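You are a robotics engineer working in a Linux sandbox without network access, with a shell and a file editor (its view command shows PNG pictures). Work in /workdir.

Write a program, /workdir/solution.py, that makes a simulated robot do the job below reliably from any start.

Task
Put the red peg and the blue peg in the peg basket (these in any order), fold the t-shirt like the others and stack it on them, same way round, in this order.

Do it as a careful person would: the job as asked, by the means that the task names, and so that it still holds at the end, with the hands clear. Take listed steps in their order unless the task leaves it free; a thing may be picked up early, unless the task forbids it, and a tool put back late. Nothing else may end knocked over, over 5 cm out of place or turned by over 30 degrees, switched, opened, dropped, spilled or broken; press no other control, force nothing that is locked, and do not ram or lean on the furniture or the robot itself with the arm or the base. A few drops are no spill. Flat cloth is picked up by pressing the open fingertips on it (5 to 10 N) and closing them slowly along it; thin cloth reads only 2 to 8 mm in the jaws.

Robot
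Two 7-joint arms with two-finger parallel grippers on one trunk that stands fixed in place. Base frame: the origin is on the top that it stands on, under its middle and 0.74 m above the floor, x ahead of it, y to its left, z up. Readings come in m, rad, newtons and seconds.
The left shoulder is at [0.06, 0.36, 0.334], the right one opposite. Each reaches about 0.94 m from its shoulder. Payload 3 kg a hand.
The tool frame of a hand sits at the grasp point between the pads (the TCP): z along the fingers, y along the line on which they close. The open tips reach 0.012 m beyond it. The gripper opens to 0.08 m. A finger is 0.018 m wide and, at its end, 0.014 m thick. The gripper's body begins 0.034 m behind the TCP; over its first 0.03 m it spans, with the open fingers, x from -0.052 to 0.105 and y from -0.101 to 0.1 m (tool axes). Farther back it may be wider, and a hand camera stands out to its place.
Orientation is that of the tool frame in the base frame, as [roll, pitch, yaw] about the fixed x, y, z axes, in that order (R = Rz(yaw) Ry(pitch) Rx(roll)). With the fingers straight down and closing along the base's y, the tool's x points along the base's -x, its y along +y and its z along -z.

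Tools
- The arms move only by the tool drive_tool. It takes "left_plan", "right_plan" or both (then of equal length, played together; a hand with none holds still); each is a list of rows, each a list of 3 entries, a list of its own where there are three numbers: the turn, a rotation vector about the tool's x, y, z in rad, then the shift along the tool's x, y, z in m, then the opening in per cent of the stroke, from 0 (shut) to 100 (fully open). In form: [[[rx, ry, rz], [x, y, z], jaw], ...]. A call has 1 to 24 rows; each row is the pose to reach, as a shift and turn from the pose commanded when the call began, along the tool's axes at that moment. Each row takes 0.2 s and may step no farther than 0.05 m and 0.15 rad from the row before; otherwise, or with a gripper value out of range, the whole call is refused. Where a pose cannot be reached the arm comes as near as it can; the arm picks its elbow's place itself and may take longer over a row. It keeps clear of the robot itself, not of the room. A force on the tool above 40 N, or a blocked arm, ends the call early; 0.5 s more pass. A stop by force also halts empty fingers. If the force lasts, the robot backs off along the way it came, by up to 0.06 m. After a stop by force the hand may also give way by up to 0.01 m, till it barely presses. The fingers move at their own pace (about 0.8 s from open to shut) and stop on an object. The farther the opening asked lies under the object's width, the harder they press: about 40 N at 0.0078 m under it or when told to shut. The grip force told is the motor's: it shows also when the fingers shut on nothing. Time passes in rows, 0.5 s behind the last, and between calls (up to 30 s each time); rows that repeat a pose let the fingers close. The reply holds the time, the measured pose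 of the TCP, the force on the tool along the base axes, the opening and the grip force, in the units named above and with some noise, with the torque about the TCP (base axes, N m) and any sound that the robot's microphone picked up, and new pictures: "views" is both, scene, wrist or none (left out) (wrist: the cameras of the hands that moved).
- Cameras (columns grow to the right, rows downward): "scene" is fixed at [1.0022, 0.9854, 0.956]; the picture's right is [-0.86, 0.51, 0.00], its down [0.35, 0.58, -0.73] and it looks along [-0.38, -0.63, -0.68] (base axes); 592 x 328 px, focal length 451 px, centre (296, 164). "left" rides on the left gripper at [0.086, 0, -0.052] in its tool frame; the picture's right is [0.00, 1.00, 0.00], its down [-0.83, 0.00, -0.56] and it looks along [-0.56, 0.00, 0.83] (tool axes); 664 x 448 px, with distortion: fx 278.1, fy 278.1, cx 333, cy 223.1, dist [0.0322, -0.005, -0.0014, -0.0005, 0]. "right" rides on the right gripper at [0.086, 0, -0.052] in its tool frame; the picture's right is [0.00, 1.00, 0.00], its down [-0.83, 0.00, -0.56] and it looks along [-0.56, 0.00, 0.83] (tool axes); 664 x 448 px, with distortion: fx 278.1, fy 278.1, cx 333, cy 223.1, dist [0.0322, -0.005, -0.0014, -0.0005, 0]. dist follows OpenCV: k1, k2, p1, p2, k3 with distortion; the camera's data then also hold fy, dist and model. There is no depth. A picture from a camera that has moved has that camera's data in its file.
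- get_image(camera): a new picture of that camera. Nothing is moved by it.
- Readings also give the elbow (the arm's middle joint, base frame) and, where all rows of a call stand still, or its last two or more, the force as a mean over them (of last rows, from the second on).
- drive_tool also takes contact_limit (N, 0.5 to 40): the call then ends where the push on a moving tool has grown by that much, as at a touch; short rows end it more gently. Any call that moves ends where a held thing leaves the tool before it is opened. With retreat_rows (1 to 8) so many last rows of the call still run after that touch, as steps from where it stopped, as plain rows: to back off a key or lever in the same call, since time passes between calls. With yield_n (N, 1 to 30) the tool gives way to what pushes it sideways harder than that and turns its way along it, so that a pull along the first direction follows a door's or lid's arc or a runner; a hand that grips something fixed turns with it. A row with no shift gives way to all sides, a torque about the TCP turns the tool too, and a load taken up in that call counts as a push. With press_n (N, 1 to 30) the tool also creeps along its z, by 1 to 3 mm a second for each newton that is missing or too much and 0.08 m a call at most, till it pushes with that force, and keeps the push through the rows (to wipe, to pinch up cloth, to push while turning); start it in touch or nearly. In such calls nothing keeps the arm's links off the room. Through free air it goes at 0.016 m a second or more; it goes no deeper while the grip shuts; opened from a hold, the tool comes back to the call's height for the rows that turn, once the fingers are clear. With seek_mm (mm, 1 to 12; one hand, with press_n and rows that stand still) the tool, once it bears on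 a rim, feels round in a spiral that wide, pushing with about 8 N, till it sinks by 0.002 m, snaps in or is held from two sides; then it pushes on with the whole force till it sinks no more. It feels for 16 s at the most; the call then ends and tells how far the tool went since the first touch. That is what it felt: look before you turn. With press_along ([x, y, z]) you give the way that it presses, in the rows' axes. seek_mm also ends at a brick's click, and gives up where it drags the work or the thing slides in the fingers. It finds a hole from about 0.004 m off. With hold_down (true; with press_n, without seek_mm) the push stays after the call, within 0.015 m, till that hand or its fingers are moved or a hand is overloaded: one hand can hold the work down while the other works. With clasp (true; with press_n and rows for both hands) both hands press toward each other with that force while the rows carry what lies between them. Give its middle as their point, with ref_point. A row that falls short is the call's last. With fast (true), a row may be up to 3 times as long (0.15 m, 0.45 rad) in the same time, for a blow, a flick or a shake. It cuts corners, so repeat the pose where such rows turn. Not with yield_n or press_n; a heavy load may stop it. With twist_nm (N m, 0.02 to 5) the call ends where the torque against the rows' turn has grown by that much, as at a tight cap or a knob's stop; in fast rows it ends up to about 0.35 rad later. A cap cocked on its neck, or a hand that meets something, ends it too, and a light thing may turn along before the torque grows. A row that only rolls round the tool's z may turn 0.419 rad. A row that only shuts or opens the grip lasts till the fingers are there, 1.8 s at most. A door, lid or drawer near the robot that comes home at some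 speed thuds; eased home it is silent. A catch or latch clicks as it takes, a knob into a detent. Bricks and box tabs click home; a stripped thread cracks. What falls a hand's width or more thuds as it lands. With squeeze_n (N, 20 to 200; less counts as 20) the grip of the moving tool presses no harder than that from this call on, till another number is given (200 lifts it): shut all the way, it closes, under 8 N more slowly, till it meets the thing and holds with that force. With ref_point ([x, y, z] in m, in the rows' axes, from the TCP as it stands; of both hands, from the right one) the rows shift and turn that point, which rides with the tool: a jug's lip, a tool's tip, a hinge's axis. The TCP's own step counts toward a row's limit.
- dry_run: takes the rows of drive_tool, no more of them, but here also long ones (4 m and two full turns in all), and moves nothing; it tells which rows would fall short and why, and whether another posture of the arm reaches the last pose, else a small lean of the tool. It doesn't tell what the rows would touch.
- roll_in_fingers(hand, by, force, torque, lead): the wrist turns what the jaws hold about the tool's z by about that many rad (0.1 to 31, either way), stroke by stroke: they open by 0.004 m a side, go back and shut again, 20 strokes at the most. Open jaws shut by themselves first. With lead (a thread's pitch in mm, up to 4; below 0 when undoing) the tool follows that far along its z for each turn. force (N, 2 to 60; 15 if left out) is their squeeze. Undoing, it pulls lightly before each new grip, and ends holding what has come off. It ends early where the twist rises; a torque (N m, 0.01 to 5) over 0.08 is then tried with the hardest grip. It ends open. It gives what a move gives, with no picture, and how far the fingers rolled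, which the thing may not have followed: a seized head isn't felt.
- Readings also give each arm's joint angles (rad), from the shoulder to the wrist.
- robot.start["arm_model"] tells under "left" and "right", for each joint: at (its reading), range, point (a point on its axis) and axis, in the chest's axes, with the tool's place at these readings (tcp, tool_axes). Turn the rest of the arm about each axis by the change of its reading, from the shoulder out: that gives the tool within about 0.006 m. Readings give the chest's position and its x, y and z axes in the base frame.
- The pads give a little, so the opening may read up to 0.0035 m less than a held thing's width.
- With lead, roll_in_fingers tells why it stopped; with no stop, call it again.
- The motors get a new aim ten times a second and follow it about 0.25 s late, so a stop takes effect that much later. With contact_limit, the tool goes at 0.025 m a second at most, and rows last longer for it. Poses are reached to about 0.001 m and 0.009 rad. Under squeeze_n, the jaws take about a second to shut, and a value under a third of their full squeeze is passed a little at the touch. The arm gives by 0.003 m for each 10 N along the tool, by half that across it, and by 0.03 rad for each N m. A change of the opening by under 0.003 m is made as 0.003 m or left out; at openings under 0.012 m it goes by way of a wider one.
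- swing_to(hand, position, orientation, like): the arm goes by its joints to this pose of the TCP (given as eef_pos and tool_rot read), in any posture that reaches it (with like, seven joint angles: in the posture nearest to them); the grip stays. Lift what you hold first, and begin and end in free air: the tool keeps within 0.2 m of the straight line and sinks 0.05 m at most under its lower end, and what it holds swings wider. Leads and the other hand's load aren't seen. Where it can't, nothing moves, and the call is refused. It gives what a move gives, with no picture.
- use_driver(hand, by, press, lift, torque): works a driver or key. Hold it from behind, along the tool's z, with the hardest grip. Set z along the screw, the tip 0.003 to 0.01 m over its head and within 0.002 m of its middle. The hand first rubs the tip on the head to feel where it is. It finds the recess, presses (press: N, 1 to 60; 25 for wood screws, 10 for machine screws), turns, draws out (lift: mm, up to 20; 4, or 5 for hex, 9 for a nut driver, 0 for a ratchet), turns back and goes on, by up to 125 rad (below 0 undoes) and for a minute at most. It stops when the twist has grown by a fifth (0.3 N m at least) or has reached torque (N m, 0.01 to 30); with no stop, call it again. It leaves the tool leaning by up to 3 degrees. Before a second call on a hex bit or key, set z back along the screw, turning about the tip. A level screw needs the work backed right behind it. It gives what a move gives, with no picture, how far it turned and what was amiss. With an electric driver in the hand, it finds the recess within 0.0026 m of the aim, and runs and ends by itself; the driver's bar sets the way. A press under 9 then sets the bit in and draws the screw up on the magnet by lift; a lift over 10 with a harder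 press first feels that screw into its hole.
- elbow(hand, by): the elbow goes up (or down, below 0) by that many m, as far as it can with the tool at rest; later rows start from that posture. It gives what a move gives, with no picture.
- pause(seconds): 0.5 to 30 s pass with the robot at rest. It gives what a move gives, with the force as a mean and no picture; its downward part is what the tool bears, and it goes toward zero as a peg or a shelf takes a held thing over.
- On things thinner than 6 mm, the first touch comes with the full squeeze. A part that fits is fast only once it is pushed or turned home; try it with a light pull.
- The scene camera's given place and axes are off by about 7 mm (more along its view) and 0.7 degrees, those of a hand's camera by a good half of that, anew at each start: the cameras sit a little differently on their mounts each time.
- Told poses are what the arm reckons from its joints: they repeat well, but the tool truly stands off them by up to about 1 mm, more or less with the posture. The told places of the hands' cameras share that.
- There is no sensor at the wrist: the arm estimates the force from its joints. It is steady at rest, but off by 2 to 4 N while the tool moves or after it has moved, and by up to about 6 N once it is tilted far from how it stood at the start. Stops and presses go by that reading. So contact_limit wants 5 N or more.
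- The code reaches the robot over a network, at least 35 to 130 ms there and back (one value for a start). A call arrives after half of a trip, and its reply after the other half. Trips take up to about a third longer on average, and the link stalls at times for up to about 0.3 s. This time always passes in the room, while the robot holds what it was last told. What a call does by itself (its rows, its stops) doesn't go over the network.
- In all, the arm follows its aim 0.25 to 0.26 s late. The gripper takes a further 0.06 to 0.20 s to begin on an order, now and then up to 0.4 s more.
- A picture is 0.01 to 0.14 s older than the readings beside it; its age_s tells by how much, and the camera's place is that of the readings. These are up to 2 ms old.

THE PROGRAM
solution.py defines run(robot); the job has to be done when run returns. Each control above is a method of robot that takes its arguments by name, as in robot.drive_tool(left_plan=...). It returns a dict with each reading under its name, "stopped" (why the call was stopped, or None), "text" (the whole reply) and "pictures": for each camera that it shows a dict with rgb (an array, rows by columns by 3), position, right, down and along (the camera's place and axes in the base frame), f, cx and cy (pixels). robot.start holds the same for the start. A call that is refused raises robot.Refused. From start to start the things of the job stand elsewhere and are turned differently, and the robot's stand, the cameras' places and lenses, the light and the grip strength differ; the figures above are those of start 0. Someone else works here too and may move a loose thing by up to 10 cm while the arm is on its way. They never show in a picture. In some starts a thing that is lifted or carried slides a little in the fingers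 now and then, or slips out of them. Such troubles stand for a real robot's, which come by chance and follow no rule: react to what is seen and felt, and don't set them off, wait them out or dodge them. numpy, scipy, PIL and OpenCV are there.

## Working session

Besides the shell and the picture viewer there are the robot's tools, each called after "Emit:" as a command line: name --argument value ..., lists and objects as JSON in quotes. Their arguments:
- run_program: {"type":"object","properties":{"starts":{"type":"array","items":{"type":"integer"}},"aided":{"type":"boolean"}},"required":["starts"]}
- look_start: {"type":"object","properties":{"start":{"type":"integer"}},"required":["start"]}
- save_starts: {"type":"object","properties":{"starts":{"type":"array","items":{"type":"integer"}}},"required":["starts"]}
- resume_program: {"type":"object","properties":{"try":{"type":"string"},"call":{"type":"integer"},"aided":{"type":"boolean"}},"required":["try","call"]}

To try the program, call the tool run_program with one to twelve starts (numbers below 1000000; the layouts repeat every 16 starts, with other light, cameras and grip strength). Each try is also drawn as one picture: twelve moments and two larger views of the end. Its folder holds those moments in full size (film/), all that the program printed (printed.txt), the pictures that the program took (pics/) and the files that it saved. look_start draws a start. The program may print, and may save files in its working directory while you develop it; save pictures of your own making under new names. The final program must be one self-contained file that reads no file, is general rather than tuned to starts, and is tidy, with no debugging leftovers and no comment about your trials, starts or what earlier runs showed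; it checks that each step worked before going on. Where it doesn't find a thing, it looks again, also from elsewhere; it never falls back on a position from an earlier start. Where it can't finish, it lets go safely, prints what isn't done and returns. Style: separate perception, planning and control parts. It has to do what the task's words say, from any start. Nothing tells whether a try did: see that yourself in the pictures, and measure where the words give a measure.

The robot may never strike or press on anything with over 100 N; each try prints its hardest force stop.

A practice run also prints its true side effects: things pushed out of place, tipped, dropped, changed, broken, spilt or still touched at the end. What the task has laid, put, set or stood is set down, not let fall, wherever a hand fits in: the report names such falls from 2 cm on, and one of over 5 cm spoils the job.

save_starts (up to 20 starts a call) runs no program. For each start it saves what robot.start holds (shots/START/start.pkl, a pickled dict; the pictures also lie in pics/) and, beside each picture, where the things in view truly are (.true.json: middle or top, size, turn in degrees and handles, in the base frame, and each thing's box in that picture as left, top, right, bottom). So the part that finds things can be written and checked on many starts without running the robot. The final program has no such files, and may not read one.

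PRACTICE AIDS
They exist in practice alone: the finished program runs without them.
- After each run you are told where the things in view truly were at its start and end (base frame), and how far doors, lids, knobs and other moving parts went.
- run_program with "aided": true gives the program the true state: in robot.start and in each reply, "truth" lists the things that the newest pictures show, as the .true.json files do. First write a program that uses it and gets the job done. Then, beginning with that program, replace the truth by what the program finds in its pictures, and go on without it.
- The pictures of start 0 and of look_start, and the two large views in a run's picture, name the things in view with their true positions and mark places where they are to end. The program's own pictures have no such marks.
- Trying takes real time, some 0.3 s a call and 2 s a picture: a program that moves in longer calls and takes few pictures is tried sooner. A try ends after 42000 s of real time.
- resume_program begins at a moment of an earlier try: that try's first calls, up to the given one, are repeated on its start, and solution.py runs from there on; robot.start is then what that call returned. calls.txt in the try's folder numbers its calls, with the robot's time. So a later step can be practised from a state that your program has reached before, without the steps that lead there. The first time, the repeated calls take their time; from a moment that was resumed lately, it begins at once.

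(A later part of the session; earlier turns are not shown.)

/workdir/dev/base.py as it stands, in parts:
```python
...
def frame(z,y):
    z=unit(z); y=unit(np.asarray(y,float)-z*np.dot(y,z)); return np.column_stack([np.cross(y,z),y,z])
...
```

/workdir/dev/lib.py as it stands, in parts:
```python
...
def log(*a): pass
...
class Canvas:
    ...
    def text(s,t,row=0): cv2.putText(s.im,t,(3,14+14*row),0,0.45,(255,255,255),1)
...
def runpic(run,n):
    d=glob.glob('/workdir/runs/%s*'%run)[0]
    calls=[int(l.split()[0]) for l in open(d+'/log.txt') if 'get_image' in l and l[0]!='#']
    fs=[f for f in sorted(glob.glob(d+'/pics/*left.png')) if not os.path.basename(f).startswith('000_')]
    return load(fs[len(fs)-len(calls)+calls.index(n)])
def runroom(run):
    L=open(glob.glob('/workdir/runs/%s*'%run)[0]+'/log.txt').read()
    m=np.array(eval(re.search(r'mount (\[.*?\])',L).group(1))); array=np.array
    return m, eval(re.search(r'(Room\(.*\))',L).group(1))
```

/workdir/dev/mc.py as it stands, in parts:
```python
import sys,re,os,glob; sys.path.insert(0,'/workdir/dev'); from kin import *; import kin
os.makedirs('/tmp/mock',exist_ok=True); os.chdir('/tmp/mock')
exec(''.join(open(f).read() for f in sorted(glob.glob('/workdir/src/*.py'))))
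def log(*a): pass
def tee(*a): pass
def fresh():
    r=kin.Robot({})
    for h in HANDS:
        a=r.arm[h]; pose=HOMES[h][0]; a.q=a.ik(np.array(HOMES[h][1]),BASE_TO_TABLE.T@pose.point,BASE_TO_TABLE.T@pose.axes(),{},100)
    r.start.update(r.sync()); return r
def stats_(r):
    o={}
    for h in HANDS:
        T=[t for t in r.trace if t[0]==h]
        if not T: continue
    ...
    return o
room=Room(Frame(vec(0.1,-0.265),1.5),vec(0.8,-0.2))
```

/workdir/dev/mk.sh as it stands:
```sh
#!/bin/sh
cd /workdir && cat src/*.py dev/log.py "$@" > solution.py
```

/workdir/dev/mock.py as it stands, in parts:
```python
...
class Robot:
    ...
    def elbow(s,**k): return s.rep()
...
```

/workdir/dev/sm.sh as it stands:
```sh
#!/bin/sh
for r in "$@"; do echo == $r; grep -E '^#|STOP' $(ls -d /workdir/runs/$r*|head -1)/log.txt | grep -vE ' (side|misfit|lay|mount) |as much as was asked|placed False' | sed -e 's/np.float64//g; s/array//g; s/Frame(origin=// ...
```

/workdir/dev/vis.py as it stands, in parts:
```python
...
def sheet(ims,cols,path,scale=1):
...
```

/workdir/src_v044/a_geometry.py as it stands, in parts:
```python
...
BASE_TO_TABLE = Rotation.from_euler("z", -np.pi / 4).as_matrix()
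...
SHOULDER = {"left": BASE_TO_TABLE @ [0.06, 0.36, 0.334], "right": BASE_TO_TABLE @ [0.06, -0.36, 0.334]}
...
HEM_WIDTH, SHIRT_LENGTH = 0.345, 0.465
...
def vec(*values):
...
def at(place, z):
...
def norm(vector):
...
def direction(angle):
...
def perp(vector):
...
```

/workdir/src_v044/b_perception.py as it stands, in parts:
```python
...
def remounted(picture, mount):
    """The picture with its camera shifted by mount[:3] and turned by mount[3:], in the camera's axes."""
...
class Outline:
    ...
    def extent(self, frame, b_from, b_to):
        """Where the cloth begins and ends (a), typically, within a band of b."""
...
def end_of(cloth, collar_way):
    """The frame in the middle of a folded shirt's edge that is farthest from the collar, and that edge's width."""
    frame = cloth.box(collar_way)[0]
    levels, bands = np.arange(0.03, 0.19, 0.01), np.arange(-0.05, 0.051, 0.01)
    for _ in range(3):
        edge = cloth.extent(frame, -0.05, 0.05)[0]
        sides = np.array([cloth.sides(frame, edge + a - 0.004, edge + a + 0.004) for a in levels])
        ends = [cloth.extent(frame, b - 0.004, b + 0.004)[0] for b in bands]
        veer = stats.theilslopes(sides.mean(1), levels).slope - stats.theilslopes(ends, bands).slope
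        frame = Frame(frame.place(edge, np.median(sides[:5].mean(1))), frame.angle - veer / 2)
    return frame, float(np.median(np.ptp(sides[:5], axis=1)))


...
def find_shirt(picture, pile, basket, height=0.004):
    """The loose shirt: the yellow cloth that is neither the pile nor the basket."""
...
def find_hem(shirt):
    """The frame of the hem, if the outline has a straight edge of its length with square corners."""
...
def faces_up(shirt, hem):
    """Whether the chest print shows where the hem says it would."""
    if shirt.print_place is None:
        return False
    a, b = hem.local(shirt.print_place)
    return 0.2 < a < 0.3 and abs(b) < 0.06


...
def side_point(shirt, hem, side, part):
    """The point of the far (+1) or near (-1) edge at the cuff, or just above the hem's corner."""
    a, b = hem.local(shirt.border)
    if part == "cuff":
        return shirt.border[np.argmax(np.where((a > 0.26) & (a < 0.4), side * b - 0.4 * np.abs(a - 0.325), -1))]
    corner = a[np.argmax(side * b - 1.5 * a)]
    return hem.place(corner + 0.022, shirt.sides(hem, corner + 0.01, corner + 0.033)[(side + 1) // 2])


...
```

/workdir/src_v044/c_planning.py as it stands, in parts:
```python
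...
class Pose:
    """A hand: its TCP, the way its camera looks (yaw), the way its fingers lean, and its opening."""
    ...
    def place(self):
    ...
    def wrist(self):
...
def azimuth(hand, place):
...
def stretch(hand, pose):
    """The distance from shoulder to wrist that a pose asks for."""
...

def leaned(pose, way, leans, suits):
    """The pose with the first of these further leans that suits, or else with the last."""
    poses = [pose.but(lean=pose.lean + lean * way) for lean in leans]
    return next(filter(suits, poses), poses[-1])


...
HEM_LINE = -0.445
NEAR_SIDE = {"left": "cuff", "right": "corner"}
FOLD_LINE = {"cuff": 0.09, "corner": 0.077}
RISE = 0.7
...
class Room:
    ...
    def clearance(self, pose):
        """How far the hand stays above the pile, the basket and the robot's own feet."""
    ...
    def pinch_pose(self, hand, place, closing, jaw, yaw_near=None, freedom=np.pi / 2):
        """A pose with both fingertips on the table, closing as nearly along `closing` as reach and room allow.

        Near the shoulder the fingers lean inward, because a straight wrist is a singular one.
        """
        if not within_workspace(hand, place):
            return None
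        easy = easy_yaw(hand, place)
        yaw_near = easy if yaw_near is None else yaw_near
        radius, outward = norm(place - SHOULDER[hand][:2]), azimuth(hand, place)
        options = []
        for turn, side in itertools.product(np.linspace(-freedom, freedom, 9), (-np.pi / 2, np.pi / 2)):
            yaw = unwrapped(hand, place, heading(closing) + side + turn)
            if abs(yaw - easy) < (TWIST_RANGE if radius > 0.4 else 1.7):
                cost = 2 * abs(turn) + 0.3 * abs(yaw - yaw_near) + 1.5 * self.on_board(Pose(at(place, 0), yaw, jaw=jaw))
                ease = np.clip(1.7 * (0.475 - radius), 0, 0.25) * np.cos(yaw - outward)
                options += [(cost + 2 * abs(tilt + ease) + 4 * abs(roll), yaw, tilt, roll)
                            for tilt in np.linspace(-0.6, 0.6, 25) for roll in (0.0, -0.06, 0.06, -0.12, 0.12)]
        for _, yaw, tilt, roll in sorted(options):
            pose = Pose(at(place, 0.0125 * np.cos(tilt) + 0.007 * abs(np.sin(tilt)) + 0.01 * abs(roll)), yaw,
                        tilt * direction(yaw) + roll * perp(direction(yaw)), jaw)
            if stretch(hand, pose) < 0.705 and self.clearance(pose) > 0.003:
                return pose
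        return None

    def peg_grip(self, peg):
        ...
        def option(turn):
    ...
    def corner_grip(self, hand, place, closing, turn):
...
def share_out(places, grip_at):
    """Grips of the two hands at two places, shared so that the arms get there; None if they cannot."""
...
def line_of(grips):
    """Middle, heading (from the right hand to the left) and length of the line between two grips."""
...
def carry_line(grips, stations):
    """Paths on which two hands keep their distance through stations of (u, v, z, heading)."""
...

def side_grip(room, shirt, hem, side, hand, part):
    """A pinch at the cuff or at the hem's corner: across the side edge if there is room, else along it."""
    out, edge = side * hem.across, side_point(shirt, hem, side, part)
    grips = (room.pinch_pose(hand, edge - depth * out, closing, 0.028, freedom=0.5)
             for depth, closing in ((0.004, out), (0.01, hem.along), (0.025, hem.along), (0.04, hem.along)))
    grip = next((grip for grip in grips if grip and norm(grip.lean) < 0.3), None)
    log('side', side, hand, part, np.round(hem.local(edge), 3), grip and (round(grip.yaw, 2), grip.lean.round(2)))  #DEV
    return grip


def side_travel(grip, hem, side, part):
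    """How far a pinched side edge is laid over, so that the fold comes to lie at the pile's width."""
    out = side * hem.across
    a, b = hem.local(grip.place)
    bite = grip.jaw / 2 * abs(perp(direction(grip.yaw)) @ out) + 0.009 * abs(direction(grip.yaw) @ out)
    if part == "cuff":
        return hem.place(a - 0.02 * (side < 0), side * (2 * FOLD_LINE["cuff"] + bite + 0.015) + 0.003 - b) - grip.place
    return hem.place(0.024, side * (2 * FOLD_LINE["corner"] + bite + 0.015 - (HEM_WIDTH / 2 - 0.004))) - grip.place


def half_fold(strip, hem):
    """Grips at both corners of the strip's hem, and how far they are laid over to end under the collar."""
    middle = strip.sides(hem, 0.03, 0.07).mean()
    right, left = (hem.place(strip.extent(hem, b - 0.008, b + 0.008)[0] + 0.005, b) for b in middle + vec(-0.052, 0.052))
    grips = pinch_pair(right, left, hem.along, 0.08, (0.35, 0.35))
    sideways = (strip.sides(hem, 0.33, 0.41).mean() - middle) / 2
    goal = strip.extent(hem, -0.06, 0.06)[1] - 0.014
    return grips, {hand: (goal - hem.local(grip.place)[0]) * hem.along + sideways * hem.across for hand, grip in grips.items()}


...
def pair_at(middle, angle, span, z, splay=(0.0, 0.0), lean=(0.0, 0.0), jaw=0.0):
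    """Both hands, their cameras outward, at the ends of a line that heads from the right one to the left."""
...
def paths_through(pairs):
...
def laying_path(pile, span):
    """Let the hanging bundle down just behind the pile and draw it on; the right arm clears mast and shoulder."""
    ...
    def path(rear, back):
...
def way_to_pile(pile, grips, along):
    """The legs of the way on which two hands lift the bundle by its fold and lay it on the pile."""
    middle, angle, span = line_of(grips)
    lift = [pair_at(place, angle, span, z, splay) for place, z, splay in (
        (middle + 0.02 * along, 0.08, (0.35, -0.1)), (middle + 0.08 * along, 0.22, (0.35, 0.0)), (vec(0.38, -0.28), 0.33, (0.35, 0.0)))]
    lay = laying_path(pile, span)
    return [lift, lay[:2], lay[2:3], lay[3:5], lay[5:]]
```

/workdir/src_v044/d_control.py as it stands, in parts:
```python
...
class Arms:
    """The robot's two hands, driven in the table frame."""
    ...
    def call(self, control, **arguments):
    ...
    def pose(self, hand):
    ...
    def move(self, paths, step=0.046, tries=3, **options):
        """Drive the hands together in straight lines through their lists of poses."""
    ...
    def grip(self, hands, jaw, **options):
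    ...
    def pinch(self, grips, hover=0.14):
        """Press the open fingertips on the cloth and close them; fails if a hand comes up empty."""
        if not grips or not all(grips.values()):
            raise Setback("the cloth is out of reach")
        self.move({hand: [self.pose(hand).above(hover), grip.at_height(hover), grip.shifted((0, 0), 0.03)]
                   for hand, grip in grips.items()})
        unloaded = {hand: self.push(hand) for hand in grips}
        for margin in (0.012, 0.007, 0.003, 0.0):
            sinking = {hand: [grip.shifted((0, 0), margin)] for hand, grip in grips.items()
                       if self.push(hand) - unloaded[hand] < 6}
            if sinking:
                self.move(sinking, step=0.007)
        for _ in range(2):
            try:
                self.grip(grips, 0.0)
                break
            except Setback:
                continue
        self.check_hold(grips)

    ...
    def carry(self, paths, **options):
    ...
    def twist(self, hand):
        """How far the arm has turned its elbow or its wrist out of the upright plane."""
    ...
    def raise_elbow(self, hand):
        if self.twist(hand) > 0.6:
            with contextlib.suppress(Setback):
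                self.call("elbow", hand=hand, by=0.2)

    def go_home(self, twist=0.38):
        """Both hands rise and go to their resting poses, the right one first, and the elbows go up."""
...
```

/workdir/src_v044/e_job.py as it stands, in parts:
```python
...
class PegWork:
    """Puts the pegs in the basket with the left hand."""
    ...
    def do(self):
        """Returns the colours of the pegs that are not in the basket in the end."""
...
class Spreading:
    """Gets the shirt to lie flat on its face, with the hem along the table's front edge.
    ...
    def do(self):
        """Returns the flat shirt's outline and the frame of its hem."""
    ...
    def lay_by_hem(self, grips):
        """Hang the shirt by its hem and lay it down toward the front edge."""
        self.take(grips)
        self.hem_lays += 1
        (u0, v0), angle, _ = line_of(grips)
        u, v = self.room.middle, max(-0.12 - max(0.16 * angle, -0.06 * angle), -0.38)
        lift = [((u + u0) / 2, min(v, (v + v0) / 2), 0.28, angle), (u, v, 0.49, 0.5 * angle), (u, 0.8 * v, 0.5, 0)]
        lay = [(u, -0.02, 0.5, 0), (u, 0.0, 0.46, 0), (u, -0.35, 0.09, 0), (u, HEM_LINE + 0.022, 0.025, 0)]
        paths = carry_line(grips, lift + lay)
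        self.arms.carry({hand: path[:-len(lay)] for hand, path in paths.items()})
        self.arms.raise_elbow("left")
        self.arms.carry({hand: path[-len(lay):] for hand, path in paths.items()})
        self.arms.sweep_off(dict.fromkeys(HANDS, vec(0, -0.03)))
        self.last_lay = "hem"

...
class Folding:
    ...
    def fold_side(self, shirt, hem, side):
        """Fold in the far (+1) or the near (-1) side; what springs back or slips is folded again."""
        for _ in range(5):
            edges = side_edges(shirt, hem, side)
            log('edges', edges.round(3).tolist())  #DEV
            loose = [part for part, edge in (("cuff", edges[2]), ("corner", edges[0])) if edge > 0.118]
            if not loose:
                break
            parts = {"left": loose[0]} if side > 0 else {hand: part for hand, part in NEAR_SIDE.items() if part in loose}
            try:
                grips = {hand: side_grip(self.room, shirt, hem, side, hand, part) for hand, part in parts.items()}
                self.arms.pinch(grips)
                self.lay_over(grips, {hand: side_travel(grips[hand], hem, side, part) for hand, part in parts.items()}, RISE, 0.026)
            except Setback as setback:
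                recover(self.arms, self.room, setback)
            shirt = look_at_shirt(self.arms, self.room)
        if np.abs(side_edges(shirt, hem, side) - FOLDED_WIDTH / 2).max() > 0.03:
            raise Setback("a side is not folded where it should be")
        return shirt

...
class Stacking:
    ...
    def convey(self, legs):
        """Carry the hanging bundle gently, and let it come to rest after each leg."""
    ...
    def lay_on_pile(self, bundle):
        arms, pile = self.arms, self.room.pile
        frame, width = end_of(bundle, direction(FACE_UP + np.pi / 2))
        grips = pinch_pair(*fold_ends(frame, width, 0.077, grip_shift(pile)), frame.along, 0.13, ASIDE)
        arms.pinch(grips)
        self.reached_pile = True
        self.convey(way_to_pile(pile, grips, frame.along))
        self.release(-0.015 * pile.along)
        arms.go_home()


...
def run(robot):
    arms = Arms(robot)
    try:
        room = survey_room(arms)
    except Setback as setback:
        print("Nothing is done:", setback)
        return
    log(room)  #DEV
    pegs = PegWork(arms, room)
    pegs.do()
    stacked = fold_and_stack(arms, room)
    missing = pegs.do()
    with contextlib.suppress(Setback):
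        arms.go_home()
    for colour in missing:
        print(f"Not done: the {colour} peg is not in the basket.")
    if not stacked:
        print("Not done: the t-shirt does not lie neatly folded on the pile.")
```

```bash
cd /workdir
python3 - <<'E'
import re
def sub(f,a,b):
    s=open(f).read(); assert s.count(a)==1,(f,a,s.count(a)); open(f,'w').write(s.replace(a,b))
B,C,D,J='src/b_perception.py','src/c_planning.py','src/d_control.py','src/e_job.py'
sub(B,"0.2 < a < 0.3 and abs(b) < 0.06","0.2 < a < 0.35 and abs(b) < 0.06")
sub(B,"side * b - 0.4 * np.abs(a - 0.325), -1))]","side * b - np.abs(a - (0.34 + 0.013 * side)), -1))]")
sub(D,'''        if self.twist(hand) > 0.6:
            with contextlib.suppress(Setback):
                self.call("elbow", hand=hand, by=0.2)
''','''        for _ in range(3):
            if abs(self.readings[hand + "_joint angles"][2]) > 0.3:
                with contextlib.suppress(Setback):
                    self.call("elbow", hand=hand, by=0.2)
''')
sub(D,'''            if sinking:
                self.move(sinking, step=0.007)
''','''            if sinking:
                with contextlib.suppress(Setback):
                    self.move(sinking, step=0.007)
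''')
sub(C,'FOLD_LINE = {"cuff": 0.09, "corner": 0.077}','FOLD_LINE = {"cuff": 0.087, "corner": 0.076}\nSWING_WAY, SWING_HEIGHT = 0.12, 0.53')
sub(C,'''hem.place(a - 0.02 * (side < 0), side * (2 * FOLD_LINE["cuff"] + bite + 0.015) + 0.003 - b)''','''hem.place(a - 0.02, side * (2 * FOLD_LINE["cuff"] + bite + 0.015) - b)''')
sub(C,"    goal = strip.extent(hem, -0.06, 0.06)[1] - 0.014\n","    goal = strip.extent(hem, -0.06, 0.06)[0] + SHIRT_LENGTH - 0.007\n")
sub(C,'''def side_grip(room''','''def hem_lay(room, grips):
    """Paths on which the shirt is lifted by its hem and laid down toward the front edge.

    It is swung a little toward the robot first and lands on its way back, so that its top trails.
    """
    (u0, v0), angle, _ = line_of(grips)
    u, v, z = room.middle, max(-0.12 - max(0.16 * angle, -0.06 * angle), -0.38), SWING_HEIGHT
    lift = [((u + u0) / 2, min(v, (v + v0) / 2), 0.28, angle), (u, v, 0.49, 0.5 * angle), (u, min(0.8 * v, -0.12), z, 0)]
    rest = [(u, -SWING_WAY, z, 0)] * 7
    lay = [(u, 0, z, 0), (u, -0.01, z - 0.09, 0), (u, -0.35, 0.09, 0), (u, HEM_LINE + 0.022, 0.025, 0)]
    paths = carry_line(grips, lift + rest + lay)
    return [{hand: path[part] for hand, path in paths.items()} for part in (slice(-len(lay)), slice(-len(lay), None))]


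def side_grip(room''')
sub(J,'''        (u0, v0), angle, _ = line_of(grips)
        u, v = self.room.middle, max(-0.12 - max(0.16 * angle, -0.06 * angle), -0.38)
        lift = [((u + u0) / 2, min(v, (v + v0) / 2), 0.28, angle), (u, v, 0.49, 0.5 * angle), (u, 0.8 * v, 0.5, 0)]
        lay = [(u, -0.02, 0.5, 0), (u, 0.0, 0.46, 0), (u, -0.35, 0.09, 0), (u, HEM_LINE + 0.022, 0.025, 0)]
        paths = carry_line(grips, lift + lay)
        self.arms.carry({hand: path[:-len(lay)] for hand, path in paths.items()})
        self.arms.raise_elbow("left")
        self.arms.carry({hand: path[-len(lay):] for hand, path in paths.items()})
''','''        for paths in hem_lay(self.room, grips):
            self.arms.carry(paths)
''')
sub(C,'''        (middle + 0.02 * along, 0.08, (0.35, -0.1)), (middle + 0.08 * along, 0.22, (0.35, 0.0)), (vec(0.38, -0.28), 0.33, (0.35, 0.0)))]
    lay = laying_path(pile, span)
    return [lift, lay[:2]''','''        (middle + 0.012 * along, 0.06), (middle + 0.08 * along, 0.22), (vec(0.38, -0.28), 0.33))]
    lay = laying_path(pile, span)
    return [lift[:1], lift[1:], lay[:2]''')
sub(C,"lift = [pair_at(place, angle, span, z, splay) for place, z, splay in (","lift = [pair_at(place, angle, span, z, (0.35, 0.0)) for place, z in (")
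sub(J,'''        self.reached_pile = True
        self.convey(way_to_pile(pile, grips, frame.along))
''','''        lift, *legs = way_to_pile(pile, grips, frame.along)
        arms.carry(paths_through(lift), step=0.027)
        arms.raise_elbow("left")
        self.reached_pile = True
        self.convey(legs)
''')
sub(J,'''    missing = pegs.do()
''','''    with contextlib.suppress(Setback):
        arms.go_home()
    missing = pegs.do()
''')
# near cuff: no straight left wrist; else the right hand takes the cuff
sub(C,'''    grip = next((grip for grip in grips if grip and norm(grip.lean) < 0.3), None)''','''    grip = next((grip for grip in grips if grip and norm(grip.lean) < 0.3 and not wrist_straight(hand, grip)), None)''')
sub(C,'''def leaned(pose''','''def wrist_straight(hand, pose):
    """Whether a pose at the table's height comes near the singular posture of the wrist."""
    return 1.7 * (norm(pose.place - SHOULDER[hand][:2]) - 0.3) < pose.lean @ direction(azimuth(hand, pose.place))


def leaned(pose''')
sub(J,'''            parts = {"left": loose[0]} if side > 0 else {hand: part for hand, part in NEAR_SIDE.items() if part in loose}
''','''            parts = {"left" if side > 0 else "right": loose[0]}
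            if side < 0 and len(loose) == 2 and side_grip(self.room, shirt, hem, side, "left", "cuff"):
                parts = {"left": "cuff", "right": "corner"}
''')
sub(C,'NEAR_SIDE = {"left": "cuff", "right": "corner"}\n','')
E
cat > /tmp/t2.py <<'E'
exec(open('/workdir/dev/lib.py').read())
for r in ('045_start78','045_start83','045_start80','045_start77'):
  m,room=runroom(r); L=open(glob.glob('/workdir/runs/%s*'%r)[0]+'/log.txt').read()
  for n in re.findall(r'# (\d+) flat',L):
    p=remounted(runpic(r,int(n)),m); sh=find_shirt(p,room.pile,room.basket); hem=find_hem(sh)
    f=lambda g: g and (g.place.round(3).tolist(),round(float(g.yaw),2),g.lean.round(2).tolist())
    print(r[-2:],n,[f(side_grip(room,sh,hem,s,h,'cuff')) for s,h in ((1,'left'),(-1,'left'),(-1,'right'))], np.round([sh.extent(hem,b-0.015,b+0.015)[1] for b in (-0.11,-0.055,0,0.055,0.11)],3))
E
python3 /tmp/t2.py; grep -h -A1 'side -1 right' runs/045*/log.txt | grep -v '^#' | grep drive | sed -E 's/ F\[[^]]*\]//g; s/ t=[0-9.]+//; s/ r:.*//'
```

```text
78 290 [([0.64, -0.092], -1.55, [0.0, 0.0]), ([0.242, -0.128], -3.12, [-0.05, -0.0]), ([0.236, -0.128], 1.22, [-0.05, -0.14])] [0.449 0.451 0.446 0.441 0.436]
78 495 [([0.674, -0.1], -1.57, [-0.0, -0.1]), ([0.264, -0.124], -1.57, [-0.12, 0.15]), ([0.264, -0.124], 1.57, [-0.0, -0.15])] [0.445 0.446 0.436 0.438 0.441]
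83 175 [([0.653, -0.096], -1.42, [0.0, 0.0]), ([0.237, -0.132], -1.8, [0.05, 0.19]), ([0.237, -0.132], 1.47, [0.0, 0.0])] [0.44  0.439 0.444 0.439 0.438]
83 447 [([0.625, -0.096], -1.5, [0.01, -0.1]), ([0.227, -0.149], -3.2, [-0.0, 0.0]), ([0.221, -0.15], 1.64, [0.01, -0.15])] [0.45  0.452 0.45  0.444 0.438]
80 124 [([0.682, -0.108], -1.61, [0.06, -0.1]), ([0.262, -0.12], -2.93, [-0.15, -0.03]), ([0.256, -0.12], 1.54, [-0.01, -0.15])] [0.435 0.442 0.441 0.448 0.437]
80 384 [([0.652, -0.114], -1.57, [0.0, -0.0]), ([0.25, -0.14], -2.89, [-0.15, -0.04]), ([0.244, -0.14], 1.07, [-0.07, -0.13])] [0.45  0.444 0.451 0.448 0.445]
77 135 [([0.664, -0.098], -1.57, [0.0, -0.0]), ([0.265, -0.124], -3.14, [-0.15, 0.0]), ([0.259, -0.124], 1.57, [-0.0, -0.15])] [0.452 0.454 0.45  0.444 0.443]
156 drive_tool l:[0.253,-0.107,0.045] y-1.57 o27.7 q[1.4,0.3,-0.6,2.9,-0.7,-0.2,0.7]
348 drive_tool l:[0.308,-0.209,0.043] y-3.14 o40.1 q[0.5,0.3,0.2,2.6,-0.3,0.2,-1.4]
151 drive_tool l:[0.288,-0.215,0.043] y-3.10 o39.6 q[0.5,0.3,0.2,2.6,-0.3,0.2,-1.3]
215 drive_tool l:[0.306,-0.193,0.043] y-3.18 o40.0 q[0.6,0.3,0.1,2.7,-0.2,0.2,-1.5]
312 drive_tool l:[0.241,-0.129,0.042] y-1.93 o28.1 q[0.7,0.3,0.3,2.9,0.4,-0.2,-0.5]
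515 drive_tool l:[0.264,-0.124,0.046] y-1.57 o28.1 q[0.8,0.2,0.0,2.8,0.3,0.4,-0.2]
525 drive_tool l:[0.269,-0.124,0.045] y-1.58 o27.9 q[0.8,0.2,0.0,2.8,0.3,0.4,-0.2]
146 drive_tool l:[0.26,-0.117,0.045] y-1.60 o27.6 q[0.5,0.3,0.1,2.7,-1.7,-0.0,1.5]
334 drive_tool l:[0.309,-0.214,0.042] y-3.20 o40.0 q[0.4,0.3,0.3,2.6,-0.4,0.2,-1.4]
414 drive_tool l:[0.227,-0.1,0.044] y-1.82 o27.8 q[1.1,0.2,-0.1,2.8,0.0,0.4,-0.0]
198 drive_tool l:[0.239,-0.131,0.044] y-1.80 o28.6 q[0.6,0.2,0.3,2.7,-0.2,0.4,0.1]
347 drive_tool l:[0.271,-0.214,0.042] y-3.11 o40.0 q[0.6,0.3,0.2,2.6,-0.3,0.2,-1.2]
470 drive_tool l:[0.225,-0.151,0.044] y-1.50 o28.4 q[0.6,0.3,0.1,2.7,-1.3,0.0,1.4]
```

```bash
cd /workdir && cat > dev/w2.py <<'E'
SLACKS = (0.03,)
PegWork.do = lambda self: []
VARIANTS = [(0.12, 0.53), (0.12, 0.555), (0.0, 0.5), (0.12, 0.53)]
_lays = []
_hem_lay = hem_lay
def hem_lay(room, grips):
    global SWING_WAY, SWING_HEIGHT
    SWING_WAY, SWING_HEIGHT = VARIANTS[len(_lays) % 4]; _lays.append(1); log('variant', SWING_WAY, SWING_HEIGHT)
    return _hem_lay(room, grips)
_ready = Spreading.lies_ready
def _lies_ready(self, shirt, hem):
    if len(_lays) < 4: self.hem_lays = min(self.hem_lays, 1)
    elif self.hem_lays: self.hem_lays = max(self.hem_lays, 3)
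    return _ready(self, shirt, hem) and len(_lays) >= 4
Spreading.lies_ready = _lies_ready
_la = Spreading.lay_anew
def _lay_anew(self, shirt, hem):
    if self.arms.readings['time_s'] > 300: raise SystemError
    return _la(self, shirt, hem)
Spreading.lay_anew = _lay_anew
_run = run
def run(robot):
    with contextlib.suppress(SystemError): _run(robot)
E
sh dev/mk.sh dev/w2.py; cat > /tmp/m2.py <<'E'
exec(open('/workdir/dev/mc.py').read())
r=fresh(); arms=Arms(r); sp=Spreading(arms,room)
for m, a, s in ((vec(0.255, -0.287), 1.58, 0.265), (vec(0.46, -0.44), 0, 0.317), (vec(0.5, -0.25), -0.9, 0.32)):
  for SWING_HEIGHT in (0.53,0.555):
    r=fresh(); arms=Arms(r); sp=Spreading(arms,room)
    g = share_out([m + s / 2 * direction(a), m - s / 2 * direction(a)], lambda h, p, t: room.corner_grip(h, p, perp(direction(a)), t))
    sp.lay_by_hem(g); print({h:np.round(x,2).tolist() for h,x in stats_(r).items()})
print([(p.point.round(2).tolist(),p.lean.round(2).tolist()) for p in hem_lay(room,g)[1]['left']])
E
python3 /tmp/m2.py
```

```text
{'left': [0.44, 0.22, 2.38, 0.0, 0.24], 'right': [-0.23, 0.17, 0.36, 0.0, -0.27]}
{'left': [0.43, 0.22, 2.38, 0.0, 0.24], 'right': [-0.23, 0.17, 0.35, 0.0, -0.27]}
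{'left': [0.35, 0.34, 0.4, 0.0, 0.23], 'right': [-0.23, 0.16, 0.66, 0.0, -0.27]}
{'left': [0.35, 0.34, 0.39, 0.0, 0.23], 'right': [-0.23, 0.16, 0.66, 0.0, -0.27]}
{'left': [0.33, 0.34, 0.3, 0.0, 0.22], 'right': [-0.22, 0.16, 0.77, 0.0, -0.29]}
{'left': [0.33, 0.34, 0.29, 0.0, 0.22], 'right': [-0.22, 0.16, 0.77, 0.0, -0.29]}
[([0.61, 0.0, 0.56], [-0.12, 0.08]), ([0.61, -0.01, 0.47], [-0.12, 0.09]), ([0.61, -0.35, 0.09], [0.0, 0.0]), ([0.61, -0.42, 0.02], [0.0, 0.0])]
```

```bash
cd /workdir && cat > /tmp/m2.py <<'E'
exec(open('/workdir/dev/mc.py').read())
m, a, s = (vec(0.255, -0.287), 1.58, 0.265)
r=fresh(); arms=Arms(r); sp=Spreading(arms,room)
g = share_out([m + s / 2 * direction(a), m - s / 2 * direction(a)], lambda h, p, t: room.corner_grip(h, p, perp(direction(a)), t))
print(g)
sp.lay_by_hem(g)
T=[t for t in r.trace if t[0]=='left']
for t in T[12:60:3]: print(t[1].round(1).tolist(), (BASE_TO_TABLE@t[3][6]).round(2).tolist())
E
python3 /tmp/m2.py
```

```text
{'left': Pose(point=array([ 0.25378053, -0.15450561,  0.01340571]), yaw=np.float64(-2.361592653589793), lean=array([-0.10663703, -0.10549191]), jaw=0.045), 'right': Pose(point=array([ 0.25621947, -0.41949439,  0.01340571]), yaw=np.float64(2.1799999999999997), lean=array([-0.08583219,  0.12301559]), jaw=0.045)}
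[0.5, -0.1, 0.1, 2.3, 0.0, 1.2, -0.6] [0.36, -0.25, 0.39]
[0.6, -0.2, 0.1, 2.5, 0.1, 1.0, -0.7] [0.33, -0.22, 0.35]
[0.6, -0.2, 0.1, 2.7, 0.2, 0.8, -0.8] [0.31, -0.19, 0.31]
[0.7, -0.2, 0.2, 2.8, 0.3, 0.5, -0.9] [0.28, -0.16, 0.27]
[0.8, -0.0, 0.2, 2.9, 0.5, 0.2, -1.1] [0.26, -0.14, 0.21]
[0.7, 0.3, 0.4, 2.8, 1.0, -0.0, -1.5] [0.26, -0.14, 0.14]
[0.6, 0.4, 0.5, 2.7, 1.0, -0.1, -1.6] [0.26, -0.14, 0.12]
[0.5, 0.4, 0.5, 2.7, 1.0, -0.1, -1.6] [0.26, -0.14, 0.11]
[1.4, 0.2, -0.5, 2.7, 0.2, 0.5, -0.8] [0.25, -0.17, 0.16]
[1.4, -0.1, -0.7, 2.6, -0.1, 0.7, -0.7] [0.3, -0.21, 0.27]
[1.4, -0.3, -0.7, 2.4, -0.2, 0.9, -0.7] [0.35, -0.24, 0.38]
[1.4, -0.3, -0.8, 2.2, -0.3, 1.1, -1.2] [0.43, -0.25, 0.46]
[1.4, -0.3, -0.9, 2.0, -0.2, 1.3, -1.6] [0.5, -0.26, 0.54]
[1.5, -0.0, -1.1, 1.7, -0.0, 1.5, -2.1] [0.55, -0.28, 0.59]
[1.4, 0.1, -1.2, 1.6, 0.1, 1.5, -2.5] [0.57, -0.28, 0.61]
[1.3, 0.2, -1.2, 1.5, 0.2, 1.6, -2.9] [0.58, -0.29, 0.62]
```

```bash
cd /workdir && cat > dev/ed.py <<'E'
def sub(f,a,b):
    s=open(f).read(); assert s.count(a)==1,(f,a,s.count(a)); open(f,'w').write(s.replace(a,b))
A,B,C,D,J=['/workdir/src/'+n+'.py' for n in ('a_geometry','b_perception','c_planning','d_control','e_job')]
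E
python3 - <<'E'
exec(open('dev/ed.py').read())
sub(C,'''                options += [(cost + 2 * abs(tilt + ease) + 4 * abs(roll), yaw, tilt, roll)
                            for tilt in np.linspace(-0.6, 0.6, 25) for roll in (0.0, -0.06, 0.06, -0.12, 0.12)]
        for _, yaw, tilt, roll in sorted(options):
            pose = Pose(at(place, 0.0125 * np.cos(tilt) + 0.007 * abs(np.sin(tilt)) + 0.01 * abs(roll)), yaw,
                        tilt * direction(yaw) + roll * perp(direction(yaw)), jaw)
            if stretch(hand, pose) < 0.705 and self.clearance(pose) > 0.003:
                return pose
        return None
''','''                for tilt, roll in itertools.product(np.linspace(-0.6, 0.6, 25), (0.0, -0.06, 0.06, -0.12, 0.12)):
                    pose = Pose(at(place, 0.0125 * np.cos(tilt) + 0.007 * abs(np.sin(tilt)) + 0.01 * abs(roll)), yaw,
                                tilt * direction(yaw) + roll * perp(direction(yaw)), jaw)
                    options.append((cost + 2 * abs(tilt + ease) + 4 * abs(roll) + 2 * wrist_straight(hand, pose), pose))
        poses = (pose for _, pose in sorted(options, key=lambda option: option[0]))
        return next((pose for pose in poses if stretch(hand, pose) < 0.705 and self.clearance(pose) > 0.003), None)
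''')
E
python3 /tmp/m2.py | sed -n '1p;8,20p'; time python3 /tmp/t2.py; sh dev/mk.sh dev/w2.py
```

```text
{'left': Pose(point=array([ 0.25378053, -0.15450561,  0.01340571]), yaw=np.float64(-2.361592653589793), lean=array([-0.10663703, -0.10549191]), jaw=0.045), 'right': Pose(point=array([ 0.25621947, -0.41949439,  0.01340571]), yaw=np.float64(2.1799999999999997), lean=array([-0.08583219,  0.12301559]), jaw=0.045)}
[0.6, 0.4, 0.5, 2.7, 1.0, -0.1, -1.6] [0.26, -0.14, 0.12]
[0.5, 0.4, 0.5, 2.7, 1.0, -0.1, -1.6] [0.26, -0.14, 0.11]
[1.4, 0.2, -0.5, 2.7, 0.2, 0.5, -0.8] [0.25, -0.17, 0.16]
[1.4, -0.1, -0.7, 2.6, -0.1, 0.7, -0.7] [0.3, -0.21, 0.27]
[1.4, -0.3, -0.7, 2.4, -0.2, 0.9, -0.7] [0.35, -0.24, 0.38]
[1.4, -0.3, -0.8, 2.2, -0.3, 1.1, -1.2] [0.43, -0.25, 0.46]
[1.4, -0.3, -0.9, 2.0, -0.2, 1.3, -1.6] [0.5, -0.26, 0.54]
[1.5, -0.0, -1.1, 1.7, -0.0, 1.5, -2.1] [0.55, -0.28, 0.59]
[1.4, 0.1, -1.2, 1.6, 0.1, 1.5, -2.5] [0.57, -0.28, 0.61]
[1.3, 0.2, -1.2, 1.5, 0.2, 1.6, -2.9] [0.58, -0.29, 0.62]
78 290 [([0.64, -0.092], -1.55, [0.0, 0.0]), ([0.236, -0.128], -2.05, [-0.15, -0.03]), ([0.236, -0.128], 1.22, [-0.05, -0.14])] [0.449 0.451 0.446 0.441 0.436]
78 495 [([0.674, -0.1], -1.57, [-0.0, -0.1]), ([0.264, -0.124], -1.57, [-0.12, 0.15]), ([0.264, -0.124], 1.57, [-0.0, -0.15])] [0.445 0.446 0.436 0.438 0.441]
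83 175 [([0.653, -0.096], -1.42, [0.0, 0.0]), ([0.237, -0.132], -1.8, [0.05, 0.19]), ([0.237, -0.132], 1.47, [0.0, 0.0])] [0.44  0.439 0.444 0.439 0.438]
83 447 [([0.625, -0.096], -1.5, [0.01, -0.1]), ([0.221, -0.15], -1.5, [-0.06, -0.05]), ([0.221, -0.15], 1.64, [0.01, -0.15])] [0.45  0.452 0.45  0.444 0.438]
80 124 [([0.682, -0.108], -1.61, [0.06, -0.1]), ([0.256, -0.12], -2.11, [0.05, 0.09]), ([0.256, -0.12], 1.54, [-0.01, -0.15])] [0.435 0.442 0.441 0.448 0.437]
80 384 [([0.652, -0.114], -1.57, [0.0, -0.0]), ([0.25, -0.14], -2.89, [-0.15, -0.04]), ([0.244, -0.14], 1.07, [-0.07, -0.13])] [0.45  0.444 0.451 0.448 0.445]
77 135 [([0.664, -0.098], -1.57, [0.0, -0.0]), ([0.259, -0.124], -2.07, [-0.15, -0.03]), ([0.259, -0.124], 1.57, [-0.0, -0.15])] [0.452 0.454 0.45  0.444 0.443]
real	0m1.710s
user	0m1.798s
sys	0m0.123s
```

```bash
cd /workdir && python3 - <<'E'
exec(open('dev/ed.py').read())
sub(C,"return 1.7 * (norm(pose.place - SHOULDER[hand][:2]) - 0.3) < pose.lean","return norm(pose.place - SHOULDER[hand][:2]) - 0.39 < pose.lean")
E
python3 /tmp/m2.py | sed -n '1p;8,20p' | cut -c1-200; python3 /tmp/t2.py | cut -c1-140; sh dev/mk.sh dev/w2.py
```

```text
{'left': Pose(point=array([ 0.25378053, -0.15450561,  0.01340571]), yaw=np.float64(-2.361592653589793), lean=array([-0.10663703, -0.10549191]), jaw=0.045), 'right': Pose(point=array([ 0.25621947, -0.4
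[0.6, 0.4, 0.5, 2.7, 1.0, -0.1, -1.6] [0.26, -0.14, 0.12]
[0.5, 0.4, 0.5, 2.7, 1.0, -0.1, -1.6] [0.26, -0.14, 0.11]
[1.4, 0.2, -0.5, 2.7, 0.2, 0.5, -0.8] [0.25, -0.17, 0.16]
[1.4, -0.1, -0.7, 2.6, -0.1, 0.7, -0.7] [0.3, -0.21, 0.27]
[1.4, -0.3, -0.7, 2.4, -0.2, 0.9, -0.7] [0.35, -0.24, 0.38]
[1.4, -0.3, -0.8, 2.2, -0.3, 1.1, -1.2] [0.43, -0.25, 0.46]
[1.4, -0.3, -0.9, 2.0, -0.2, 1.3, -1.6] [0.5, -0.26, 0.54]
[1.5, -0.0, -1.1, 1.7, -0.0, 1.5, -2.1] [0.55, -0.28, 0.59]
[1.4, 0.1, -1.2, 1.6, 0.1, 1.5, -2.5] [0.57, -0.28, 0.61]
[1.3, 0.2, -1.2, 1.5, 0.2, 1.6, -2.9] [0.58, -0.29, 0.62]
78 290 [([0.64, -0.092], -1.55, [0.0, 0.0]), ([0.242, -0.128], -3.12, [-0.05, 0.06]), ([0.236, -0.128], 1.22, [-0.05, -0.14])] [0.449 0.451 
78 495 [([0.674, -0.1], -1.57, [-0.0, -0.1]), ([0.264, -0.124], -1.57, [-0.12, 0.15]), ([0.264, -0.124], 1.57, [-0.0, -0.15])] [0.445 0.446 
83 175 [([0.653, -0.096], -1.42, [0.0, 0.0]), ([0.237, -0.132], -1.8, [0.05, 0.19]), ([0.237, -0.132], 1.47, [0.0, 0.0])] [0.44  0.439 0.444
83 447 [([0.625, -0.096], -1.38, [-0.01, 0.05]), ([0.221, -0.15], -1.63, [-0.12, 0.06]), ([0.221, -0.15], 1.64, [0.01, -0.15])] [0.45  0.452
80 124 [([0.682, -0.108], -1.61, [0.06, -0.1]), ([0.256, -0.12], -2.11, [0.05, 0.09]), ([0.256, -0.12], 1.54, [-0.01, -0.15])] [0.435 0.442 
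80 384 [([0.652, -0.114], -1.57, [0.0, -0.0]), ([0.265, -0.14], -3.14, [-0.25, 0.06]), ([0.244, -0.14], 1.07, [-0.07, -0.13])] [0.45  0.444 
77 135 [([0.664, -0.098], -1.57, [0.0, -0.0]), ([0.28, -0.124], -3.14, [-0.2, 0.12]), ([0.259, -0.124], 1.57, [-0.0, -0.15])] [0.452 0.454 0
```

Emit:
run_program --starts '[87,90,82,85]'

```text
start 87: the program ran to its end; ended at 313 s after 134 calls; force stops 0; side effects: none; picture: runs/047_start87/film.png
truly, at the start (base frame, m): red peg middle [0.778, 0.276, 0.018], turned 49.0 degrees; peg basket top [0.681, 0.386, 0.015], turned -127.0 degrees; blue peg middle [0.814, 0.325, 0.018], turned 58.0 degrees; yellow t-shirt middle [0.446, 0.119, 0.035], its own corners (two of the hem, then the upper outer ends) [[0.5, 0.059, 0.002], [0.434, 0.1, 0.001], [0.504, 0.201, 0.001], [0.438, 0.025, 0.003]], the middle of its top edge [0.419, 0.221, 0.002], 17% lying open; peg basket middle [0.681, 0.386, 0.033], turned -127.0 degrees; peg board middle [0.736, 0.345, 0.005], turned 53.0 degrees
truly, at the end (base frame, m): red peg middle [0.778, 0.276, 0.018], turned 49.0 degrees; peg basket top [0.681, 0.386, 0.015], turned -127.0 degrees; blue peg middle [0.814, 0.325, 0.018], turned 58.0 degrees; yellow t-shirt middle [0.439, 0.267, 0.007], its own corners (two of the hem, then the upper outer ends) [[0.168, 0.122, 0.008], [0.486, 0.108, 0.018], [0.503, 0.511, 0.009], [0.528, 0.065, 0.003]], the middle of its top edge [0.606, 0.336, 0.006], 58% lying open

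start 90: the program ran to its end; ended at 408 s after 194 calls; force stops 0; side effects: tee is still touched; picture: runs/047_start90/film.png
truly, at the start (base frame, m): red peg middle [0.763, 0.289, 0.018], turned 29.0 degrees; peg basket top [0.708, 0.425, 0.015], turned -146.0 degrees; blue peg middle [0.813, 0.323, 0.018], turned 38.0 degrees; yellow t-shirt middle [0.446, 0.119, 0.035], its own corners (two of the hem, then the upper outer ends) [[0.5, 0.059, 0.002], [0.434, 0.1, 0.001], [0.504, 0.201, 0.001], [0.438, 0.025, 0.003]], the middle of its top edge [0.419, 0.221, 0.002], 17% lying open; peg basket middle [0.708, 0.425, 0.033], turned -146.0 degrees
truly, at the end (base frame, m): red peg middle [0.763, 0.289, 0.018], turned 29.0 degrees; peg basket top [0.708, 0.425, 0.015], turned -146.0 degrees; blue peg middle [0.813, 0.323, 0.018], turned 38.0 degrees; yellow t-shirt middle [0.165, -0.181, 0.065], its own corners (two of the hem, then the upper outer ends) [[0.007, -0.164, 0.051], [0.134, -0.039, 0.057], [0.186, -0.109, 0.06], [0.096, -0.204, 0.067]], the middle of its top edge [0.095, -0.084, 0.054], 28% lying open
setback: the shirt does not lie square on the pile
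Not done: the t-shirt does not lie neatly folded on the pile.

start 82: the program ran to its end; ended at 329 s after 144 calls; force stops 0; side effects: none; picture: runs/047_start82/film.png
truly, at the start (base frame, m): red peg middle [0.81, 0.317, 0.018], turned 45.0 degrees; peg basket top [0.721, 0.433, 0.015], turned -130.0 degrees; blue peg middle [0.849, 0.363, 0.018], turned 54.0 degrees; yellow t-shirt middle [0.473, 0.121, 0.035], its own corners (two of the hem, then the upper outer ends) [[0.419, 0.181, 0.002], [0.486, 0.141, 0.001], [0.415, 0.04, 0.001], [0.482, 0.216, 0.003]], the middle of its top edge [0.5, 0.019, 0.002], 17% lying open; peg basket middle [0.721, 0.433, 0.033], turned -130.0 degrees; folded yellow t-shirt middle [0.243, -0.107, 0.041], turned 43.0 degrees; folded yellow t-shirt middle [0.236, -0.102, 0.02], turned 40.0 degrees
truly, at the end (base frame, m): red peg middle [0.81, 0.317, 0.018], turned 45.0 degrees; peg basket top [0.721, 0.433, 0.015], turned -130.0 degrees; blue peg middle [0.849, 0.363, 0.018], turned 54.0 degrees; yellow t-shirt middle [0.492, 0.139, 0.013], its own corners (two of the hem, then the upper outer ends) [[0.75, 0.123, 0.031], [0.55, -0.059, 0.002], [0.427, 0.126, 0.001], [0.498, 0.172, 0.047]], the middle of its top edge [0.384, 0.095, 0.046], 52% lying open
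setback: the left hand holds nothing

start 85: the program ran to its end; ended at 315 s after 129 calls; force stops 0; side effects: none; picture: runs/047_start85/film.png
truly, at the start (base frame, m): red peg middle [0.794, 0.296, 0.018], turned 59.0 degrees; peg basket top [0.679, 0.386, 0.015], turned -116.0 degrees; blue peg middle [0.82, 0.35, 0.018], turned 68.0 degrees; yellow t-shirt middle [0.473, 0.121, 0.035], its own corners (two of the hem, then the upper outer ends) [[0.419, 0.181, 0.002], [0.486, 0.141, 0.001], [0.415, 0.04, 0.001], [0.482, 0.216, 0.003]], the middle of its top edge [0.5, 0.019, 0.002], 17% lying open; peg basket middle [0.679, 0.386, 0.033], turned -116.0 degrees; peg board middle [0.74, 0.356, 0.005], turned 64.0 degrees
truly, at the end (base frame, m): red peg middle [0.794, 0.296, 0.018], turned 59.0 degrees; peg basket top [0.679, 0.386, 0.015], turned -116.0 degrees; blue peg middle [0.821, 0.35, 0.018], turned 68.0 degrees; yellow t-shirt middle [0.419, 0.283, 0.01], its own corners (two of the hem, then the upper outer ends) [[0.162, 0.142, 0.002], [0.425, 0.096, 0.002], [0.384, 0.376, 0.024], [0.549, 0.163, 0.002]], the middle of its top edge [0.533, 0.441, 0.002], 52% lying open
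```

```bash
cd /workdir; sh dev/sm.sh 047_start87 047_start90 047_start82 047_start85; cat > dev/lk.py <<'E'
exec(open('/workdir/dev/lib.py').read())
out=[]; cols=int(os.environ.get('COLS',7))
for r in sys.argv[1:]:
  r,_,rg=r.partition(':'); lo,hi=map(int,rg.split('-')) if rg else (0,9999)
  m,room=runroom(r); L=open(glob.glob('/workdir/runs/%s*'%r)[0]+'/log.txt').read()
  for n,tag in re.findall(r'# (\d+) look (\w+)',L):
    if not lo<=int(n)<=hi or tag in os.environ.get('SKIP','None').split(','): continue
    c=Canvas(remounted(runpic(r,int(n)),m),box=(0.14,0.82,-0.5,0.14),res=float(os.environ.get('RES',0.0028)))
    c.text(f'{r[9:]}@{n} {tag}'); out.append(c.im)
sheet(out,cols,'/workdir/view/a.png')
E
python3 dev/lk.py 047_start87 047_start90 047_start82 047_start85
```

```text
== 047_start87
13 Room(pile=([ 0.0537227 , -0.25059687]), angle=(1.2054428494852152)), basket=([ 0.75388361, -0.20811697]));15 None 0 0 0;21 heap 0 0 0;32 line 1 0 0;43 line 2 0 0;55 diagonal 2 0 0;67 sleeves 2 0 0;73 variant 0.12 0.53;80 hem 2 1 0;80 un 0.015 up True;93 page 2 0 0;99 variant 0.12 0.555;107 hem 2 1 0;113 variant 0.0 0.5;122 hem 2 2 0;134 diagonal 2 2 0;
== 047_start90
13 Room(pile=([-0.00900012, -0.2423587 ]), angle=(1.525736173782974)), basket=([ 0.80174712, -0.19973871]));15 None 0 0 0;21 heap 0 0 0;32 line 1 0 0;44 diagonal 1 0 0;50 variant 0.12 0.53;57 hem 1 1 0;57 un -0.0;63 variant 0.12 0.555;71 hem 1 2 0;71 un -0.003;77 variant 0.0 0.5;83 hem 1 2 0;83 un -0.0;89 variant 0.12 0.53;96 hem 1 2 0;96 un -0.0;96 flat;96 edges [0.175, 0.176, 0.213];105 edges [0.159, 0.108, 0.095];115 edges [0.087, 0.098, 0.095];115 edges [0.171, 0.17, 0.203];126 edges [0.086, 0.09, 0.087];139 bundle;139 size 0.239 0.197 0.189 0.03;153 askew;153 size 0.235 0.196 0.191 0.04;171 face up;171 size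 0.239 0.225 0.192 0.03;190 stacked [0.011 0.013] [0.006 0.009 0.03  0.017];
== 047_start82
14 Room(pile=([ 0.09382859, -0.24758324]), angle=(1.4888142415881696)), basket=([ 0.81614042, -0.20203627]));16 None 0 0 0;22 heap 0 0 0;33 line 1 0 0;44 line 2 0 0;50 setback the left hand holds nothing;55 line 2 0 1;67 diagonal 2 0 0;79 sleeves 2 0 0;92 diagonal 2 0 0;104 sleeves 2 0 0;110 variant 0.12 0.53;116 hem 2 1 0;122 variant 0.12 0.555;131 hem 2 2 0;131 un 0.016 up True;144 page 2 0 0;
== 047_start85
12 Room(pile=([ 0.08022295, -0.27580292]), angle=(1.5180999588313355)), basket=([ 0.75187891, -0.20743953]));14 None 0 0 0;20 heap 0 0 0;31 line 1 0 0;43 diagonal 1 0 0;55 sleeves 1 0 0;69 diagonal 1 0 0;81 sleeves 1 0 0;92 line 2 0 0;105 diagonal 2 0 0;117 sleeves 2 0 0;129 diagonal 2 0 0;
```

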